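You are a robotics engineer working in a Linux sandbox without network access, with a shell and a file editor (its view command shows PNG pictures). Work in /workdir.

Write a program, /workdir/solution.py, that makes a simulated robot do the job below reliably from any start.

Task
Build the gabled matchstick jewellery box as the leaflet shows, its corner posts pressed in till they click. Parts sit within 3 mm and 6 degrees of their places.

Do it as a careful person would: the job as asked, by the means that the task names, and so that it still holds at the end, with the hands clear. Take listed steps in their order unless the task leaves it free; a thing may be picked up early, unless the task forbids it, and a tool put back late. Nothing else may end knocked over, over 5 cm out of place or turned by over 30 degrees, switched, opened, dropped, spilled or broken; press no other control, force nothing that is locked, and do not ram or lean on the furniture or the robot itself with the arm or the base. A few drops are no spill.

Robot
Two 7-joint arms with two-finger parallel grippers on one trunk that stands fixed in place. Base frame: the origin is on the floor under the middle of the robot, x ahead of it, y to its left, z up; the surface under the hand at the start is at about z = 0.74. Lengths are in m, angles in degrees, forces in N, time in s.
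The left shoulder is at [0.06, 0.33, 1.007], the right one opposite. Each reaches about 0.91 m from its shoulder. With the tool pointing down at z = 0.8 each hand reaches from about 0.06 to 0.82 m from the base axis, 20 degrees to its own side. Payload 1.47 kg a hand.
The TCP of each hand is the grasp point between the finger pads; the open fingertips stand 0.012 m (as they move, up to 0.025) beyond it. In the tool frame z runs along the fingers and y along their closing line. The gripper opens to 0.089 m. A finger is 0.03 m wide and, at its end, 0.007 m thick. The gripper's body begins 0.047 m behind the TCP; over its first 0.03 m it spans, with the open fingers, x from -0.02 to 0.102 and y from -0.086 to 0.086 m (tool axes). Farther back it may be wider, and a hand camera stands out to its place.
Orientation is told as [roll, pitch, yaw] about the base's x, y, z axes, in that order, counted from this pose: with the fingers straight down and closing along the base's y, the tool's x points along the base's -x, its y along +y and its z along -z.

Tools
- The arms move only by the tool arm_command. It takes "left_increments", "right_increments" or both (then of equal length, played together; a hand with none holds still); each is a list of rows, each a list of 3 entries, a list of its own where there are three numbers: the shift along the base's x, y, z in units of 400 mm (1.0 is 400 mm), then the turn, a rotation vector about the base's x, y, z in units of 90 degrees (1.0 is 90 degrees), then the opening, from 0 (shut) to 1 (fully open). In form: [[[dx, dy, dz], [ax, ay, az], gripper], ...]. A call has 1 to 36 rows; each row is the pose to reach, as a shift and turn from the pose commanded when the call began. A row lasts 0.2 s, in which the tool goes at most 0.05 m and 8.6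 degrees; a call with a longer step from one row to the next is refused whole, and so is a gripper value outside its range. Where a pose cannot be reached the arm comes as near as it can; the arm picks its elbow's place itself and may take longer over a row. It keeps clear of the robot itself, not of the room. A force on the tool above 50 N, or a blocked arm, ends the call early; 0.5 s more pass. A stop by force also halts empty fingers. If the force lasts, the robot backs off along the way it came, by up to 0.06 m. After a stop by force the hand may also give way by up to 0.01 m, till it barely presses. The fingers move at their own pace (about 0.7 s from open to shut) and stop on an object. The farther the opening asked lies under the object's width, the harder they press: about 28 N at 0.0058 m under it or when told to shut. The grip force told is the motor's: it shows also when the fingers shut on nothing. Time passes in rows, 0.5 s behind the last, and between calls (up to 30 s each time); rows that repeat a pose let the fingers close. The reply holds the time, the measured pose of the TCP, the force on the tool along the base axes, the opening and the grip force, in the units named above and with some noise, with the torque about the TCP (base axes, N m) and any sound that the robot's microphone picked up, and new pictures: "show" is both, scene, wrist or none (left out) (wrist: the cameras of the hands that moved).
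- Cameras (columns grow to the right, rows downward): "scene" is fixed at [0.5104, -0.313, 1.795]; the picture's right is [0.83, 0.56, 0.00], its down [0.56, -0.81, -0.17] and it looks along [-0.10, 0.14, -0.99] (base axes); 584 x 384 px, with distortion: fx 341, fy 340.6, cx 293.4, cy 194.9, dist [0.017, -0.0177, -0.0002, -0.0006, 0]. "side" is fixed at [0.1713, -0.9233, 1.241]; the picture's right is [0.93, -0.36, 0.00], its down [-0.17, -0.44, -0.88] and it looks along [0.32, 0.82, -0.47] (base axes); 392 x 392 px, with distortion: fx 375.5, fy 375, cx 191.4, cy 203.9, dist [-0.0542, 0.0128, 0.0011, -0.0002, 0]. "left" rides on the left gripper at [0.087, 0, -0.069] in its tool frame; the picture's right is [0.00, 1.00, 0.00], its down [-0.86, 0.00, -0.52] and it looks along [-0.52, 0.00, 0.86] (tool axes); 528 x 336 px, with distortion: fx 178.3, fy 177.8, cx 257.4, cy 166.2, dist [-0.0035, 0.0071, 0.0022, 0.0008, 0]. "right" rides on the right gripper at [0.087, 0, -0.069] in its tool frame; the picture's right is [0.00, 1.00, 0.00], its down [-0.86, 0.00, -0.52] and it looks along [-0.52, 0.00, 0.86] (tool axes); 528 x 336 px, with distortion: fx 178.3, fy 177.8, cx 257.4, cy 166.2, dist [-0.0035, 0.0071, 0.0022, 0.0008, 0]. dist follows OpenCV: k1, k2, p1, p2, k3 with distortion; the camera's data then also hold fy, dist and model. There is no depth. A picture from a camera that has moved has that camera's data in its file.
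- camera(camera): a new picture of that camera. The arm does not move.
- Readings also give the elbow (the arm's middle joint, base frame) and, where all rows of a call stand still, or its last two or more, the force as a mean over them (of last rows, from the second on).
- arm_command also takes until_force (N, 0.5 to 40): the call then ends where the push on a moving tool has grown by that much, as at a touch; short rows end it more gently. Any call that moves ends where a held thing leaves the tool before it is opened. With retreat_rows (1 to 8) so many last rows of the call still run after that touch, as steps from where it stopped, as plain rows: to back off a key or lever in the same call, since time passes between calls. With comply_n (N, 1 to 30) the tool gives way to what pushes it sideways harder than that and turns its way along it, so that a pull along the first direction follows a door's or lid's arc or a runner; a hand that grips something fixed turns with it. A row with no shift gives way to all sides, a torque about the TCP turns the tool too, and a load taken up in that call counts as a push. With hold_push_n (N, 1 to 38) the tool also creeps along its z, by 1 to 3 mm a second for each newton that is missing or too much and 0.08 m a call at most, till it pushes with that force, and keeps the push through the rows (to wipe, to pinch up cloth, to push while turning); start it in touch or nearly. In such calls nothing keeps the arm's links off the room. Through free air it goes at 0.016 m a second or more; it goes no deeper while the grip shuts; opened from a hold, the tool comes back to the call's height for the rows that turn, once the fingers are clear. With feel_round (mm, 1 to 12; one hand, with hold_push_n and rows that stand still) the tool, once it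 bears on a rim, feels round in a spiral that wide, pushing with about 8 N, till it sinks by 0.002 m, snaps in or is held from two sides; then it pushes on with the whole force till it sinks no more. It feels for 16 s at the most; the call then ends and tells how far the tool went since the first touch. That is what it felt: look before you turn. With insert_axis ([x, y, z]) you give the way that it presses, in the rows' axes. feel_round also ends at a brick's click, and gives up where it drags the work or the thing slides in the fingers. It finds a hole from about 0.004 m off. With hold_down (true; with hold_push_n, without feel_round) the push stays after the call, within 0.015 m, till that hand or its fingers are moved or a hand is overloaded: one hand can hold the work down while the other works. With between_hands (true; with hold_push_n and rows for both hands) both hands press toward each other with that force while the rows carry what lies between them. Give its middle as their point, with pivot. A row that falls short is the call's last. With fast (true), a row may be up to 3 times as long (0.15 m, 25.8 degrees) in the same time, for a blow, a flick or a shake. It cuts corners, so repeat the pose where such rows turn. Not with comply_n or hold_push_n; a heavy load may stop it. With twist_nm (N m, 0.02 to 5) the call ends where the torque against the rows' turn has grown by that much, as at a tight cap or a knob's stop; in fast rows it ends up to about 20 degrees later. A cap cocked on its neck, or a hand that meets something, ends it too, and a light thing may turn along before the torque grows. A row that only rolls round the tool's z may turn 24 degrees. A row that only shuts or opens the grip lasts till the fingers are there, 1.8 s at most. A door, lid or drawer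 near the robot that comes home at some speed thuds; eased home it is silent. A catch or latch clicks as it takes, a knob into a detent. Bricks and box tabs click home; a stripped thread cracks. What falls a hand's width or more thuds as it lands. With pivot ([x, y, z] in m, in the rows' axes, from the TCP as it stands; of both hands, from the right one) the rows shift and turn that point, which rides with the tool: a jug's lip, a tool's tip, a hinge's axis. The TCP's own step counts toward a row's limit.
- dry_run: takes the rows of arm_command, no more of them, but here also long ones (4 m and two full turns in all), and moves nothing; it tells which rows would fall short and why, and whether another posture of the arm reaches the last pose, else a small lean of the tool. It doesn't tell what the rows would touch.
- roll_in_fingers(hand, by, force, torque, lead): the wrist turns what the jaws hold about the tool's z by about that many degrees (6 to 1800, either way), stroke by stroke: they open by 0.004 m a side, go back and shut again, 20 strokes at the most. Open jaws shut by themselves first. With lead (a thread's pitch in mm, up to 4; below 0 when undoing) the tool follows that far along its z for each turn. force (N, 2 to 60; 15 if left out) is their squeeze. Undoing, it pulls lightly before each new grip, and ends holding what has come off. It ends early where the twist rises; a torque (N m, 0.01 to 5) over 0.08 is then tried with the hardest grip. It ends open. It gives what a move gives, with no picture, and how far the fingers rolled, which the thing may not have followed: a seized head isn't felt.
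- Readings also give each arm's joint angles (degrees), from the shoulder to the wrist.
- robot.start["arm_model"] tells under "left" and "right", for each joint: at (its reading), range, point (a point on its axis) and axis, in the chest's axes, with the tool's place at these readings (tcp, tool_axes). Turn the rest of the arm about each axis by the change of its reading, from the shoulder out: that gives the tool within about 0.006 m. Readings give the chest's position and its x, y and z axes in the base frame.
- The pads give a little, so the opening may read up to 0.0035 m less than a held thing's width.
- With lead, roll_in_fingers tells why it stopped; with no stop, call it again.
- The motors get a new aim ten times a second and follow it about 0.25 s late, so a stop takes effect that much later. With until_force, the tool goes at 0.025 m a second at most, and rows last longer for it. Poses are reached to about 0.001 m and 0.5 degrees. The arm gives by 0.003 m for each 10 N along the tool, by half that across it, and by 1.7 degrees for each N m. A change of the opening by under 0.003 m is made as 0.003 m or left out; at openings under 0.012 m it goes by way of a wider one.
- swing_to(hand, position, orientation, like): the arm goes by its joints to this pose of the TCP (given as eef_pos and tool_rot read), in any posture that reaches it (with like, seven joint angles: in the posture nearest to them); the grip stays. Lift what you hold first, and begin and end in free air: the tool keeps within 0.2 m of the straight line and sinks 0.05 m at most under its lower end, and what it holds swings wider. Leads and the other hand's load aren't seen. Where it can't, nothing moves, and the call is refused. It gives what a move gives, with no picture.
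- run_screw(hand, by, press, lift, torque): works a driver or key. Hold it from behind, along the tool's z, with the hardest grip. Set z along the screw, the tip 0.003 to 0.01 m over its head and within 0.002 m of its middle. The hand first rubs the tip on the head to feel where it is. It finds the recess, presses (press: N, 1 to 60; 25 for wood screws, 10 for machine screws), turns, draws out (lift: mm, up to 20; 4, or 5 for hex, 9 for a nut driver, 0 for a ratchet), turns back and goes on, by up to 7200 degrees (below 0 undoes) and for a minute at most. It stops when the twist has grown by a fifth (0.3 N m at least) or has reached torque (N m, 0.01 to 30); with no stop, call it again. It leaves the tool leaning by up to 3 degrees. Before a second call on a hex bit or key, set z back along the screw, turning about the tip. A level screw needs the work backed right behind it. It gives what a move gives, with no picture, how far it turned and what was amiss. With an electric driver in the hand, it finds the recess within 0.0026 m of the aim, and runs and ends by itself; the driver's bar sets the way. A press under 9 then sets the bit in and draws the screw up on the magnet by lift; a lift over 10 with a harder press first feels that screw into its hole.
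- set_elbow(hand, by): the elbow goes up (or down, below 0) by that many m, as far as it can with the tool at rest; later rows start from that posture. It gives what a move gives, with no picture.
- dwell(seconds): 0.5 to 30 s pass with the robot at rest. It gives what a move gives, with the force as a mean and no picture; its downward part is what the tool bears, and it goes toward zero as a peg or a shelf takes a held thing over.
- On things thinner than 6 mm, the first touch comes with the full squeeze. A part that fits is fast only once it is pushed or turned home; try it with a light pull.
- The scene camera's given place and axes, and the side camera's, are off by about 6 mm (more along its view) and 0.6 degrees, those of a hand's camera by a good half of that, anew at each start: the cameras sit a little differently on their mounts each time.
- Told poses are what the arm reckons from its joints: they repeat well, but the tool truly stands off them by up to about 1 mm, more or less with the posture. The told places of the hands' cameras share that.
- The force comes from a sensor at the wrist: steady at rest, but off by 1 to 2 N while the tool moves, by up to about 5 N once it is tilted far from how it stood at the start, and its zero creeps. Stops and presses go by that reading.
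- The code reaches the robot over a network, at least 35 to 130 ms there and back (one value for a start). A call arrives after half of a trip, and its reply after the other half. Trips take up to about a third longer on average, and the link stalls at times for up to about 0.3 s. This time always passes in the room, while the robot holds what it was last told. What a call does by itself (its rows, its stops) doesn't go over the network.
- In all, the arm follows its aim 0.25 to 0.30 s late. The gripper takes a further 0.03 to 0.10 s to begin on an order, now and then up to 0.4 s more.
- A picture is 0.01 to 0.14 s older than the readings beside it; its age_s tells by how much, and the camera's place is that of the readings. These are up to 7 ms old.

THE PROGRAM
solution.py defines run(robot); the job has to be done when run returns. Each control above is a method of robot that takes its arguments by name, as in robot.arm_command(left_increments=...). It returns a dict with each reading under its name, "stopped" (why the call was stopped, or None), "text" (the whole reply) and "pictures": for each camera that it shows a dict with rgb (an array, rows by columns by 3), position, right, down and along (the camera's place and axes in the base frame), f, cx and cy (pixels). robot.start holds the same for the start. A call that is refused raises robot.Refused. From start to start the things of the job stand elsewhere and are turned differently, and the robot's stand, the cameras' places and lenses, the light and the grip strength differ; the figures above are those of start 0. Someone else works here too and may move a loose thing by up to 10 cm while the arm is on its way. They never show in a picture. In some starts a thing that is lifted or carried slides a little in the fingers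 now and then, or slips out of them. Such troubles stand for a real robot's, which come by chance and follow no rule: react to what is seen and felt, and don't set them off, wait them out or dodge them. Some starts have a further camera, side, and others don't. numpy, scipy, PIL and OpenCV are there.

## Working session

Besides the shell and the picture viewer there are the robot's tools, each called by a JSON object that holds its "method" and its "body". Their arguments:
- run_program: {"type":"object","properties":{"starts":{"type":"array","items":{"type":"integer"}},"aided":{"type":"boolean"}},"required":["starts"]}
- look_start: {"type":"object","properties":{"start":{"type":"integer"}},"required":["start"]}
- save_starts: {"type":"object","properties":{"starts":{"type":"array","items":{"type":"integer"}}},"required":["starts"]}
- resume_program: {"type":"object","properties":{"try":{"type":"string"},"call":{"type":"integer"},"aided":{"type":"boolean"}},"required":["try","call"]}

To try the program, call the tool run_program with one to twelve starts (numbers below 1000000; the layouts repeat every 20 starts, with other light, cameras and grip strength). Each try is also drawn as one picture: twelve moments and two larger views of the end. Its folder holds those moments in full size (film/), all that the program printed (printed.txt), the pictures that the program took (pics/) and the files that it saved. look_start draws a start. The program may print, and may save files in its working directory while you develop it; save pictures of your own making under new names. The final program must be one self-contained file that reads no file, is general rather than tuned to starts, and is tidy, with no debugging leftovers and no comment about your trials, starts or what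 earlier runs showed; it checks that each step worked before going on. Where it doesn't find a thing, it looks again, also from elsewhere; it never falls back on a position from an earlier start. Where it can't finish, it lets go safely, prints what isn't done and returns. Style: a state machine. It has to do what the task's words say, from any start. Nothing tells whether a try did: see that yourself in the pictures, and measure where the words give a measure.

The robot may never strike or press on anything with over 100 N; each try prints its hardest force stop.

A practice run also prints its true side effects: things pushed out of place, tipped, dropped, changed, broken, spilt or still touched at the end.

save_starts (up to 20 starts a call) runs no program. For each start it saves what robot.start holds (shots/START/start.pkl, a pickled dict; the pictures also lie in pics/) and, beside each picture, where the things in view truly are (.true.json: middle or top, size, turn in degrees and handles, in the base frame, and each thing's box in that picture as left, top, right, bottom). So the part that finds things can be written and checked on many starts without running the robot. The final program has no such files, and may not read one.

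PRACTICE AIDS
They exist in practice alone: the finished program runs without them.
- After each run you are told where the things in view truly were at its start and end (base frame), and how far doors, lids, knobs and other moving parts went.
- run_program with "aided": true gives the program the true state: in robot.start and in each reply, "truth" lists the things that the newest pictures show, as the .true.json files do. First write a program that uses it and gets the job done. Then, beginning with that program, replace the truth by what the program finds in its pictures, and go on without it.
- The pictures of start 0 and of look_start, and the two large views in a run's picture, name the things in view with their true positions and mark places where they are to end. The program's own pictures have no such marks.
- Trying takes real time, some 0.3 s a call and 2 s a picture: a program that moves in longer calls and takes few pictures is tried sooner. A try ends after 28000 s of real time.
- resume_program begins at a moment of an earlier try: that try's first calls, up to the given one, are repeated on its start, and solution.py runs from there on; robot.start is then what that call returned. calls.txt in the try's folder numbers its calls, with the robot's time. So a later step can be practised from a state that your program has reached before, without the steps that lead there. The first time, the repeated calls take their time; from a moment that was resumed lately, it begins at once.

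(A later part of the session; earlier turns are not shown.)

{"method": "run_program", "body": {"starts": [101,102,103,104,105,106,107,113]}}

```text
start 101: the program ran to its end; ended at 1749 s after 1135 calls; force stops 0; side effects: none; picture: runs/028_start101/film.png
truly, at the start (base frame, m): ring cushion middle [0.491, -0.068, 0.763], turned -80.0 degrees; earring dish middle [0.505, -0.145, 0.763], turned -108.0 degrees; earring dish middle [0.482, -0.227, 0.763], turned -90.0 degrees; long wall middle [0.727, 0.345, 0.788], turned -90.0 degrees; long wall middle [0.68, 0.345, 0.788], turned -90.0 degrees; end wall middle [0.633, 0.4, 0.788], turned -90.0 degrees; end wall middle [0.633, 0.29, 0.788], turned -90.0 degrees; lid board middle [0.512, 0.075, 0.769], turned -90.0 degrees; gable end middle [0.532, 0.35, 0.778], turned -90.0 degrees; gable end middle [0.584, 0.35, 0.778], turned 90.0 degrees; roof panel middle [0.587, -0.15, 0.762], turned -90.0 degrees; roof panel middle [0.699, -0.15, 0.762], turned 90.0 degrees; ridge middle [0.715, -0.296, 0.769], turned 37.0 degrees; finial middle [0.583, -0.366, 0.747], turned -177.0 degrees; finial middle [0.475, -0.292, 0.762], turned -83.0 degrees; corner post middle [0.473, 0.445, 0.794], turned -90.0 degrees
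truly, at the end (base frame, m): ring cushion middle [0.669, 0.075, 0.769], turned 90.0 degrees; earring dish middle [0.67, 0.121, 0.769], turned -90.0 degrees; earring dish middle [0.669, 0.028, 0.769], turned -90.0 degrees; long wall middle [0.712, 0.075, 0.804], turned -90.0 degrees; long wall middle [0.627, 0.075, 0.804], turned 90.0 degrees; end wall middle [0.669, -0.006, 0.804], turned -180.0 degrees; end wall middle [0.669, 0.154, 0.804], turned -180.0 degrees; lid board middle [0.669, 0.075, 0.857], turned -90.0 degrees; gable end middle [0.669, 0.149, 0.874], turned -180.0 degrees; gable end middle [0.669, 0.001, 0.874], turned 0.0 degrees; roof panel middle [0.632, 0.075, 0.877], turned -90.0 degrees; roof panel middle [0.706, 0.075, 0.877], turned 90.0 degrees; ridge middle [0.669, 0.075, 0.905], turned 90.0 degrees; finial middle [0.669, 0.017, 0.923], turned 68.0 degrees; finial middle [0.668, 0.133, 0.923], turned -172.0 degrees; corner post middle [0.711, 0.155, 0.8], turned -180.0 degrees
Hitch: the finial has left the fingers.
Hitch: the finial has left the fingers.
END #1135 2927s hitches 2 left 0

start 102: the program ran to its end; ended at 1604 s after 1079 calls; force stops 0; side effects: none; picture: runs/028_start102/film.png
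truly, at the start (base frame, m): ring cushion middle [0.553, -0.179, 0.763], turned 38.0 degrees; earring dish middle [0.512, -0.258, 0.763], turned -112.0 degrees; earring dish middle [0.532, -0.327, 0.763], turned -90.0 degrees; long wall middle [0.777, 0.245, 0.788], turned -90.0 degrees; long wall middle [0.73, 0.245, 0.788], turned -90.0 degrees; end wall middle [0.683, 0.3, 0.788], turned -90.0 degrees; end wall middle [0.683, 0.19, 0.788], turned -90.0 degrees; lid board middle [0.562, -0.025, 0.769], turned -90.0 degrees; gable end middle [0.582, 0.25, 0.778], turned -90.0 degrees; gable end middle [0.634, 0.25, 0.778], turned 90.0 degrees; roof panel middle [0.637, -0.25, 0.762], turned -90.0 degrees; roof panel middle [0.749, -0.25, 0.762], turned 90.0 degrees; ridge middle [0.712, -0.393, 0.769], turned 0.0 degrees; finial middle [0.509, -0.369, 0.762], turned -46.0 degrees; finial middle [0.553, -0.374, 0.762], turned 42.0 degrees; corner post middle [0.523, 0.345, 0.794], turned -90.0 degrees
truly, at the end (base frame, m): ring cushion middle [0.718, -0.025, 0.769], turned 90.0 degrees; earring dish middle [0.718, 0.022, 0.769], turned 90.0 degrees; earring dish middle [0.718, -0.072, 0.769], turned -90.0 degrees; long wall middle [0.676, -0.025, 0.804], turned -90.0 degrees; long wall middle [0.761, -0.025, 0.804], turned -90.0 degrees; end wall middle [0.718, -0.105, 0.804], turned 180.0 degrees; end wall middle [0.718, 0.054, 0.804], turned 0.0 degrees; lid board middle [0.718, -0.024, 0.857], turned 90.0 degrees; gable end middle [0.718, 0.049, 0.874], turned 180.0 degrees; gable end middle [0.718, -0.098, 0.874], turned 0.0 degrees; roof panel middle [0.681, -0.024, 0.877], turned -90.0 degrees; roof panel middle [0.755, -0.024, 0.877], turned 90.0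 degrees; ridge middle [0.718, -0.024, 0.905], turned 90.0 degrees; finial middle [0.718, 0.034, 0.923], turned -24.0 degrees; finial middle [0.718, -0.082, 0.923], turned 150.0 degrees; corner post middle [0.761, 0.055, 0.8], turned 180.0 degrees
END #1078 2693s hitches 0 left 0

start 103: the program ran to its end; ended at 1045 s after 605 calls; force stops 0; side effects: none; picture: runs/028_start103/film.png
truly, at the start (base frame, m): ring cushion middle [0.386, -0.393, 0.76], turned -175.0 degrees; earring dish middle [0.345, -0.197, 0.763], turned -156.0 degrees; earring dish middle [0.349, -0.267, 0.763], turned -73.0 degrees; long wall middle [0.627, 0.295, 0.788], turned -90.0 degrees; long wall middle [0.58, 0.295, 0.788], turned -90.0 degrees; end wall middle [0.533, 0.35, 0.788], turned -90.0 degrees; end wall middle [0.533, 0.24, 0.788], turned -90.0 degrees; lid board middle [0.393, 0.001, 0.769], turned 102.0 degrees; gable end middle [0.432, 0.3, 0.778], turned -90.0 degrees; gable end middle [0.484, 0.3, 0.778], turned 90.0 degrees; roof panel middle [0.487, -0.2, 0.762], turned -90.0 degrees; roof panel middle [0.613, -0.193, 0.762], turned -110.0 degrees; ridge middle [0.608, -0.346, 0.769], turned 160.0 degrees; finial middle [0.454, -0.297, 0.762], turned -76.0 degrees; finial middle [0.423, -0.152, 0.762], turned -82.0 degrees; corner post middle [0.373, 0.395, 0.794], turned -90.0 degrees
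truly, at the end (base frame, m): ring cushion middle [0.386, -0.393, 0.76], turned -176.0 degrees; earring dish middle [0.345, -0.197, 0.763], turned -156.0 degrees; earring dish middle [0.349, -0.267, 0.763], turned -73.0 degrees; long wall middle [0.627, 0.295, 0.788], turned -90.0 degrees; long wall middle [0.58, 0.295, 0.788], turned -90.0 degrees; end wall middle [0.533, 0.35, 0.788], turned -90.0 degrees; end wall middle [0.533, 0.24, 0.788], turned -90.0 degrees; lid board middle [0.393, 0.001, 0.769], turned 102.0 degrees; gable end middle [0.432, 0.3, 0.778], turned -90.0 degrees; gable end middle [0.484, 0.3, 0.778], turned 90.0 degrees; roof panel middle [0.487, -0.2, 0.762], turned -90.0 degrees; roof panel middle [0.613, -0.193, 0.762], turned -110.0 degrees; ridge middle [0.608, -0.346, 0.769], turned 160.0 degrees; finial middle [0.454, -0.297, 0.763], turned -76.0 degrees; finial middle [0.423, -0.152, 0.763], turned -82.0 degrees; corner post middle [0.612, 0.105, 0.8], turned -90.0 degrees
Hitch: the post has left the fingers.
Not done: post, dish, dish, cushion, long wall, long wall, end wall, end wall, lid, gable, gable, roof panel, roof panel, ridge, finial, finial
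END #605 1706s hitches 1 left 16

start 104: the program ran to its end; ended at 2447 s after 1498 calls; force stops 1, the hardest at 50 N; side effects: none; picture: runs/028_start104/film.png
truly, at the start (base frame, m): ring cushion middle [0.382, -0.083, 0.763], turned -90.0 degrees; earring dish middle [0.383, -0.349, 0.758], turned -89.0 degrees; earring dish middle [0.378, -0.252, 0.763], turned 2.0 degrees; long wall middle [0.627, 0.345, 0.788], turned -90.0 degrees; long wall middle [0.58, 0.345, 0.788], turned -90.0 degrees; end wall middle [0.533, 0.4, 0.788], turned -90.0 degrees; end wall middle [0.533, 0.29, 0.788], turned -90.0 degrees; lid board middle [0.384, 0.099, 0.769], turned 88.0 degrees; gable end middle [0.432, 0.35, 0.778], turned -90.0 degrees; gable end middle [0.484, 0.35, 0.778], turned 90.0 degrees; roof panel middle [0.483, -0.14, 0.762], turned 83.0 degrees; roof panel middle [0.599, -0.15, 0.762], turned 90.0 degrees; ridge middle [0.59, -0.275, 0.769], turned 20.0 degrees; finial middle [0.309, -0.283, 0.747], turned 82.0 degrees; finial middle [0.436, -0.333, 0.762], turned 136.0 degrees; corner post middle [0.373, 0.445, 0.794], turned -90.0 degrees
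truly, at the end (base frame, m): ring cushion middle [0.569, 0.075, 0.769], turned -91.0 degrees; earring dish middle [0.568, 0.028, 0.769], turned -90.0 degrees; earring dish middle [0.569, 0.122, 0.769], turned 89.0 degrees; long wall middle [0.611, 0.074, 0.804], turned -90.0 degrees; long wall middle [0.526, 0.074, 0.804], turned 90.0 degrees; end wall middle [0.568, -0.006, 0.804], turned 180.0 degrees; end wall middle [0.569, 0.154, 0.804], turned 180.0 degrees; lid board middle [0.568, 0.074, 0.857], turned 90.0 degrees; gable end middle [0.569, 0.148, 0.874], turned 180.0 degrees; gable end middle [0.568, 0.0, 0.874], turned 0.0 degrees; roof panel middle [0.531, 0.074, 0.877], turned -90.0 degrees; roof panel middle [0.605, 0.073, 0.877], turned 90.0 degrees; ridge middle [0.569, 0.073, 0.905], turned 90.0 degrees; finial middle [0.57, 0.131, 0.923], turned -113.0 degrees; finial middle [0.569, 0.016, 0.923], turned 125.0 degrees; corner post middle [0.612, 0.155, 0.8], turned 180.0 degrees
Hitch: the long wall does not sit in its place.
Hitch: the end wall has left the fingers.
Hitch: the left hand did not get where it was sent.
Hitch: the fingers did not close on the gable.
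Hitch: the finial did not go in.
END #1498 4349s hitches 5 left 0

start 105: the program ran to its end; ended at 1559 s after 1017 calls; force stops 0; side effects: none; picture: runs/028_start105/film.png
truly, at the start (base frame, m): ring cushion middle [0.317, -0.13, 0.763], turned 149.0 degrees; earring dish middle [0.332, -0.207, 0.763], turned -90.0 degrees; earring dish middle [0.332, -0.277, 0.763], turned -90.0 degrees; long wall middle [0.577, 0.295, 0.788], turned -90.0 degrees; long wall middle [0.53, 0.295, 0.788], turned -90.0 degrees; end wall middle [0.483, 0.35, 0.788], turned -90.0 degrees; end wall middle [0.483, 0.24, 0.788], turned -90.0 degrees; lid board middle [0.362, 0.025, 0.769], turned -90.0 degrees; gable end middle [0.382, 0.3, 0.778], turned -90.0 degrees; gable end middle [0.434, 0.3, 0.778], turned 90.0 degrees; roof panel middle [0.437, -0.2, 0.762], turned -90.0 degrees; roof panel middle [0.549, -0.2, 0.762], turned 90.0 degrees; ridge middle [0.562, -0.344, 0.769], turned -153.0 degrees; finial middle [0.385, -0.35, 0.762], turned 130.0 degrees; finial middle [0.458, -0.355, 0.762], turned -142.0 degrees; corner post middle [0.323, 0.395, 0.794], turned -90.0 degrees
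truly, at the end (base frame, m): ring cushion middle [0.518, 0.025, 0.769], turned 90.0 degrees; earring dish middle [0.519, 0.073, 0.769], turned -90.0 degrees; earring dish middle [0.518, -0.022, 0.769], turned 90.0 degrees; long wall middle [0.561, 0.025, 0.804], turned -90.0 degrees; long wall middle [0.476, 0.025, 0.804], turned 90.0 degrees; end wall middle [0.519, 0.105, 0.804], turned -180.0 degrees; end wall middle [0.519, -0.055, 0.804], turned 0.0 degrees; lid board middle [0.519, 0.026, 0.857], turned -90.0 degrees; gable end middle [0.519, 0.1, 0.874], turned -180.0 degrees; gable end middle [0.519, -0.048, 0.874], turned 0.0 degrees; roof panel middle [0.481, 0.026, 0.877], turned -90.0 degrees; roof panel middle [0.556, 0.026, 0.877], turned 90.0 degrees; ridge middle [0.519, 0.026, 0.905], turned -90.0 degrees; finial middle [0.519, 0.084, 0.923], turned 100.0 degrees; finial middle [0.519, -0.032, 0.923], turned 7.0 degrees; corner post middle [0.476, 0.105, 0.8], turned 0.0 degrees
END #1017 2754s hitches 0 left 0

start 106: the program ran to its end; ended at 995 s after 703 calls; force stops 0; side effects: none; picture: runs/028_start106/film.png
truly, at the start (base frame, m): ring cushion middle [0.314, -0.244, 0.763], turned -88.0 degrees; earring dish middle [0.274, -0.309, 0.758], turned 1.0 degrees; earring dish middle [0.304, -0.392, 0.763], turned -121.0 degrees; long wall middle [0.577, 0.195, 0.788], turned -90.0 degrees; long wall middle [0.53, 0.195, 0.788], turned -90.0 degrees; end wall middle [0.483, 0.25, 0.788], turned -90.0 degrees; end wall middle [0.483, 0.14, 0.788], turned -90.0 degrees; lid board middle [0.362, -0.075, 0.769], turned -90.0 degrees; gable end middle [0.382, 0.2, 0.778], turned -90.0 degrees; gable end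 middle [0.434, 0.2, 0.778], turned 90.0 degrees; roof panel middle [0.437, -0.3, 0.762], turned -90.0 degrees; roof panel middle [0.561, -0.309, 0.762], turned 107.0 degrees; ridge middle [0.512, -0.443, 0.769], turned 0.0 degrees; finial middle [0.373, -0.411, 0.762], turned -14.0 degrees; finial middle [0.325, -0.308, 0.762], turned 42.0 degrees; corner post middle [0.323, 0.295, 0.794], turned -90.0 degrees
truly, at the end (base frame, m): ring cushion middle [0.314, -0.244, 0.763], turned -88.0 degrees; earring dish middle [0.274, -0.309, 0.758], turned 0.0 degrees; earring dish middle [0.304, -0.392, 0.763], turned -121.0 degrees; long wall middle [0.577, 0.195, 0.788], turned -90.0 degrees; long wall middle [0.53, 0.195, 0.788], turned -90.0 degrees; end wall middle [0.483, 0.25, 0.788], turned -90.0 degrees; end wall middle [0.483, 0.14, 0.788], turned -90.0 degrees; lid board middle [0.362, -0.075, 0.769], turned -90.0 degrees; gable end middle [0.382, 0.2, 0.778], turned -90.0 degrees; gable end middle [0.434, 0.2, 0.778], turned 90.0 degrees; roof panel middle [0.437, -0.3, 0.762], turned -90.0 degrees; roof panel middle [0.561, -0.309, 0.762], turned 107.0 degrees; ridge middle [0.512, -0.443, 0.769], turned 0.0 degrees; finial middle [0.373, -0.411, 0.763], turned -14.0 degrees; finial middle [0.325, -0.308, 0.763], turned 42.0 degrees; corner post middle [0.477, 0.006, 0.8], turned -180.0 degrees
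Hitch: the right hand did not get where it was sent.
Hitch: the right hand did not get where it was sent.
Hitch: the right hand did not get where it was sent.
Hitch: the right hand did not get where it was sent.
Hitch: the right hand did not get where it was sent.
Hitch: the right hand did not get where it was sent.
Hitch: the right hand did not get where it was sent.
Hitch: the right hand did not get where it was sent.
Not done: dish, dish, cushion, long wall, long wall, end wall, end wall, lid, gable, gable, roof panel, roof panel, ridge, finial, finial
END #691 1536s hitches 8 left 15

start 107: the program ran to its end; ended at 1834 s after 1167 calls; force stops 0; side effects: none; picture: runs/028_start107/film.png
truly, at the start (base frame, m): ring cushion middle [0.382, -0.183, 0.763], turned -90.0 degrees; earring dish middle [0.49, -0.381, 0.763], turned -84.0 degrees; earring dish middle [0.382, -0.327, 0.763], turned -90.0 degrees; long wall middle [0.627, 0.245, 0.788], turned -90.0 degrees; long wall middle [0.58, 0.245, 0.788], turned -90.0 degrees; end wall middle [0.533, 0.3, 0.788], turned -90.0 degrees; end wall middle [0.533, 0.19, 0.788], turned -90.0 degrees; lid board middle [0.412, -0.025, 0.769], turned -90.0 degrees; gable end middle [0.432, 0.25, 0.778], turned -90.0 degrees; gable end middle [0.484, 0.25, 0.778], turned 90.0 degrees; roof panel middle [0.53, -0.25, 0.762], turned -90.0 degrees; roof panel middle [0.64, -0.259, 0.762], turned 89.0 degrees; ridge middle [0.635, -0.405, 0.769], turned -141.0 degrees; finial middle [0.425, -0.404, 0.762], turned 127.0 degrees; finial middle [0.513, -0.463, 0.747], turned 175.0 degrees; corner post middle [0.373, 0.345, 0.794], turned -90.0 degrees
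truly, at the end (base frame, m): ring cushion middle [0.569, -0.025, 0.769], turned -90.0 degrees; earring dish middle [0.569, -0.072, 0.769], turned -90.0 degrees; earring dish middle [0.569, 0.022, 0.769], turned -90.0 degrees; long wall middle [0.611, -0.025, 0.804], turned -90.0 degrees; long wall middle [0.526, -0.025, 0.804], turned 90.0 degrees; end wall middle [0.569, 0.055, 0.804], turned -180.0 degrees; end wall middle [0.569, -0.104, 0.804], turned -180.0 degrees; lid board middle [0.568, -0.025, 0.857], turned -90.0 degrees; gable end middle [0.568, 0.049, 0.874], turned -180.0 degrees; gable end middle [0.569, -0.099, 0.874], turned 0.0 degrees; roof panel middle [0.531, -0.025, 0.877], turned -90.0 degrees; roof panel middle [0.606, -0.026, 0.877], turned 90.0 degrees; ridge middle [0.568, -0.026, 0.905], turned -90.0 degrees; finial middle [0.568, 0.032, 0.923], turned -171.0 degrees; finial middle [0.569, -0.084, 0.923], turned 158.0 degrees; corner post middle [0.526, -0.105, 0.8], turned -90.0 degrees
Hitch: the post has left the fingers.
Hitch: the post did not click.
END #1167 3078s hitches 2 left 0

start 113: the program ran to its end; ended at 1722 s after 1080 calls; force stops 0; side effects: none; picture: runs/028_start113/film.png
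truly, at the start (base frame, m): ring cushion middle [0.46, -0.069, 0.763], turned 35.0 degrees; earring dish middle [0.482, -0.157, 0.763], turned -90.0 degrees; earring dish middle [0.46, -0.248, 0.763], turned 167.0 degrees; long wall middle [0.727, 0.345, 0.788], turned -90.0 degrees; long wall middle [0.68, 0.345, 0.788], turned -90.0 degrees; end wall middle [0.633, 0.4, 0.788], turned -90.0 degrees; end wall middle [0.633, 0.29, 0.788], turned -90.0 degrees; lid board middle [0.512, 0.075, 0.769], turned -90.0 degrees; gable end middle [0.532, 0.35, 0.778], turned -90.0 degrees; gable end middle [0.584, 0.35, 0.778], turned 90.0 degrees; roof panel middle [0.587, -0.15, 0.762], turned -90.0 degrees; roof panel middle [0.699, -0.15, 0.762], turned 90.0 degrees; ridge middle [0.716, -0.256, 0.769], turned -2.0 degrees; finial middle [0.599, -0.281, 0.762], turned 46.0 degrees; finial middle [0.566, -0.368, 0.747], turned -179.0 degrees; corner post middle [0.473, 0.445, 0.794], turned -90.0 degrees
truly, at the end (base frame, m): ring cushion middle [0.669, 0.075, 0.769], turned -90.0 degrees; earring dish middle [0.669, 0.122, 0.769], turned -90.0 degrees; earring dish middle [0.67, 0.028, 0.769], turned -90.0 degrees; long wall middle [0.711, 0.075, 0.804], turned -90.0 degrees; long wall middle [0.626, 0.075, 0.804], turned 90.0 degrees; end wall middle [0.669, 0.154, 0.804], turned -180.0 degrees; end wall middle [0.669, -0.006, 0.804], turned 0.0 degrees; lid board middle [0.669, 0.074, 0.857], turned -90.0 degrees; gable end middle [0.669, 0.149, 0.874], turned 180.0 degrees; gable end middle [0.67, 0.0, 0.874], turned 0.0 degrees; roof panel middle [0.632, 0.074, 0.877], turned -90.0 degrees; roof panel middle [0.707, 0.074, 0.877], turned 90.0 degrees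; ridge middle [0.669, 0.074, 0.905], turned 90.0 degrees; finial middle [0.669, 0.133, 0.923], turned 22.0 degrees; finial middle [0.669, 0.016, 0.923], turned 81.0 degrees; corner post middle [0.711, 0.155, 0.8], turned -180.0 degrees
END #1080 3016s hitches 0 left 0
```

```bash
cd /workdir && grep -v "insert\|carrier\|measure\|align\|width" runs/028_start103/log.txt | cut -c1-200 | sed 's/  */ /g' | tail -32; echo; grep -v "insert\|carrier\|measure\|align\|width" runs/028_start106/log.txt | cut -c1-220 | sed 's/  */ /g' | sed -n '/verify post/h; /^#[0-9]* [0-9]*s approach dish/,$p' | head -30; tail -22 runs/028_start106/log.txt | cut -c1-220
```

```text
#234 727s verify 
 verify post share 0.83 col 0.00 off [ 0.35 0.09 -0.06] [0.8 0.25 0.37] shift [ 0.09 -0.63 0.07] 009_verify.jpg
#237 730s choose 
#237 731s approach post left cost 0.6 lean 10/10 w 18 open 34/34 at [372. 343. 794.] to [526. -55. 767.]
 pick post share 0.85 col 0.83 off [ 0.03 0. -0. ] [ 0. -0. -0.16] shift [-0.39 -0.13 -0.31] 010_pick.jpg
#247 749s grasp 
#250 760s carry 
#283 832s release 
#286 840s press 
 press [0. 0.3 3.7] 1.2885795753448974
 press [-0.2 0.2 10. ] 1.088579575344852
 #291 arm_command ['heard: snap']
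 press [-3.8 3.8 17.6] 0.18857957534487468
#292 857s verify 
 verify post share 0.87 col 0.00 off [-0.04 0.17 0.28] [0.4 0.08 0.69] shift [-0.22 -0.68 0.01] 013_verify.jpg
#295 860s choose 
#295 860s survey 
#354 984s choose 
#354 984s survey 
#404 1126s choose 
#404 1126s survey 
#454 1267s choose 
#454 1267s survey 
#503 1404s choose 
#503 1404s survey 
#553 1546s choose 
#553 1546s survey 
#603 1678s choose 
#603 1678s survey 
#603 1678s give_up 
#603 1678s finish 
END #605 1706s left ['post', 'dish', 'dish', 'cushion', 'long wall', 'long wall', 'end wall', 'end wall', 'lid', 'gable', 'gable', 'roof panel', 'roof panel', 'ridge', 'finial', 'finial']

      #572 arm_command  ["right hand out of reach, approached as far as the arm can: row 3 (row 3: the arm would meet the robot's body; short by 0.005 m and 2.0 degrees)"]
    HITCH the right hand did not get where it was sent
#572 1312s recover 
#574 1314s survey 
#625 1400s choose 
#625 1400s inspect 
      REFUSED swing_to it found no way there; nothing moved
      REFUSED swing_to it found no way there; nothing moved
      #631 arm_command  ["right hand out of reach, approached as far as the arm can: row 3 (row 3: the arm would meet the robot's body; short by 0.004 m and 2.0 degrees)"]
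    HITCH the right hand did not get where it was sent
#631 1421s recover 
#633 1422s survey 
#682 1513s choose 
#682 1513s inspect 
      REFUSED swing_to it found no way there; nothing moved
      #688 arm_command  ["right hand out of reach, approached as far as the arm can: row 1 (row 1: the arm would meet the robot's body; short by 0.007 m and 4.0 degrees)"]
    HITCH the right hand did not get where it was sent
#688 1532s recover 
#690 1533s survey 
#690 1533s give_up 
#690 1533s finish 
END #691 1536s left ['dish', 'dish', 'cushion', 'long wall', 'long wall', 'end wall', 'end wall', 'lid', 'gable', 'gable', 'roof panel', 'roof panel', 'ridge', 'finial', 'finial']
```

```bash
cd /workdir && ls && wc -l src/*.py
```

```text
__pycache__
build.sh
clean.sh
dev
pics
rs.sh
runs
shots
solution.py
src
start0
v
    10 src/00_head.py
   153 src/10_geometry.py
    59 src/15_shape.py
   186 src/20_parts.py
   244 src/30_vision.py
   318 src/35_finding.py
   303 src/40_arm.py
   102 src/45_space.py
   250 src/47_grasp.py
   134 src/48_shove.py
   404 src/50_world.py
   484 src/60_builder.py
  2647 total
```

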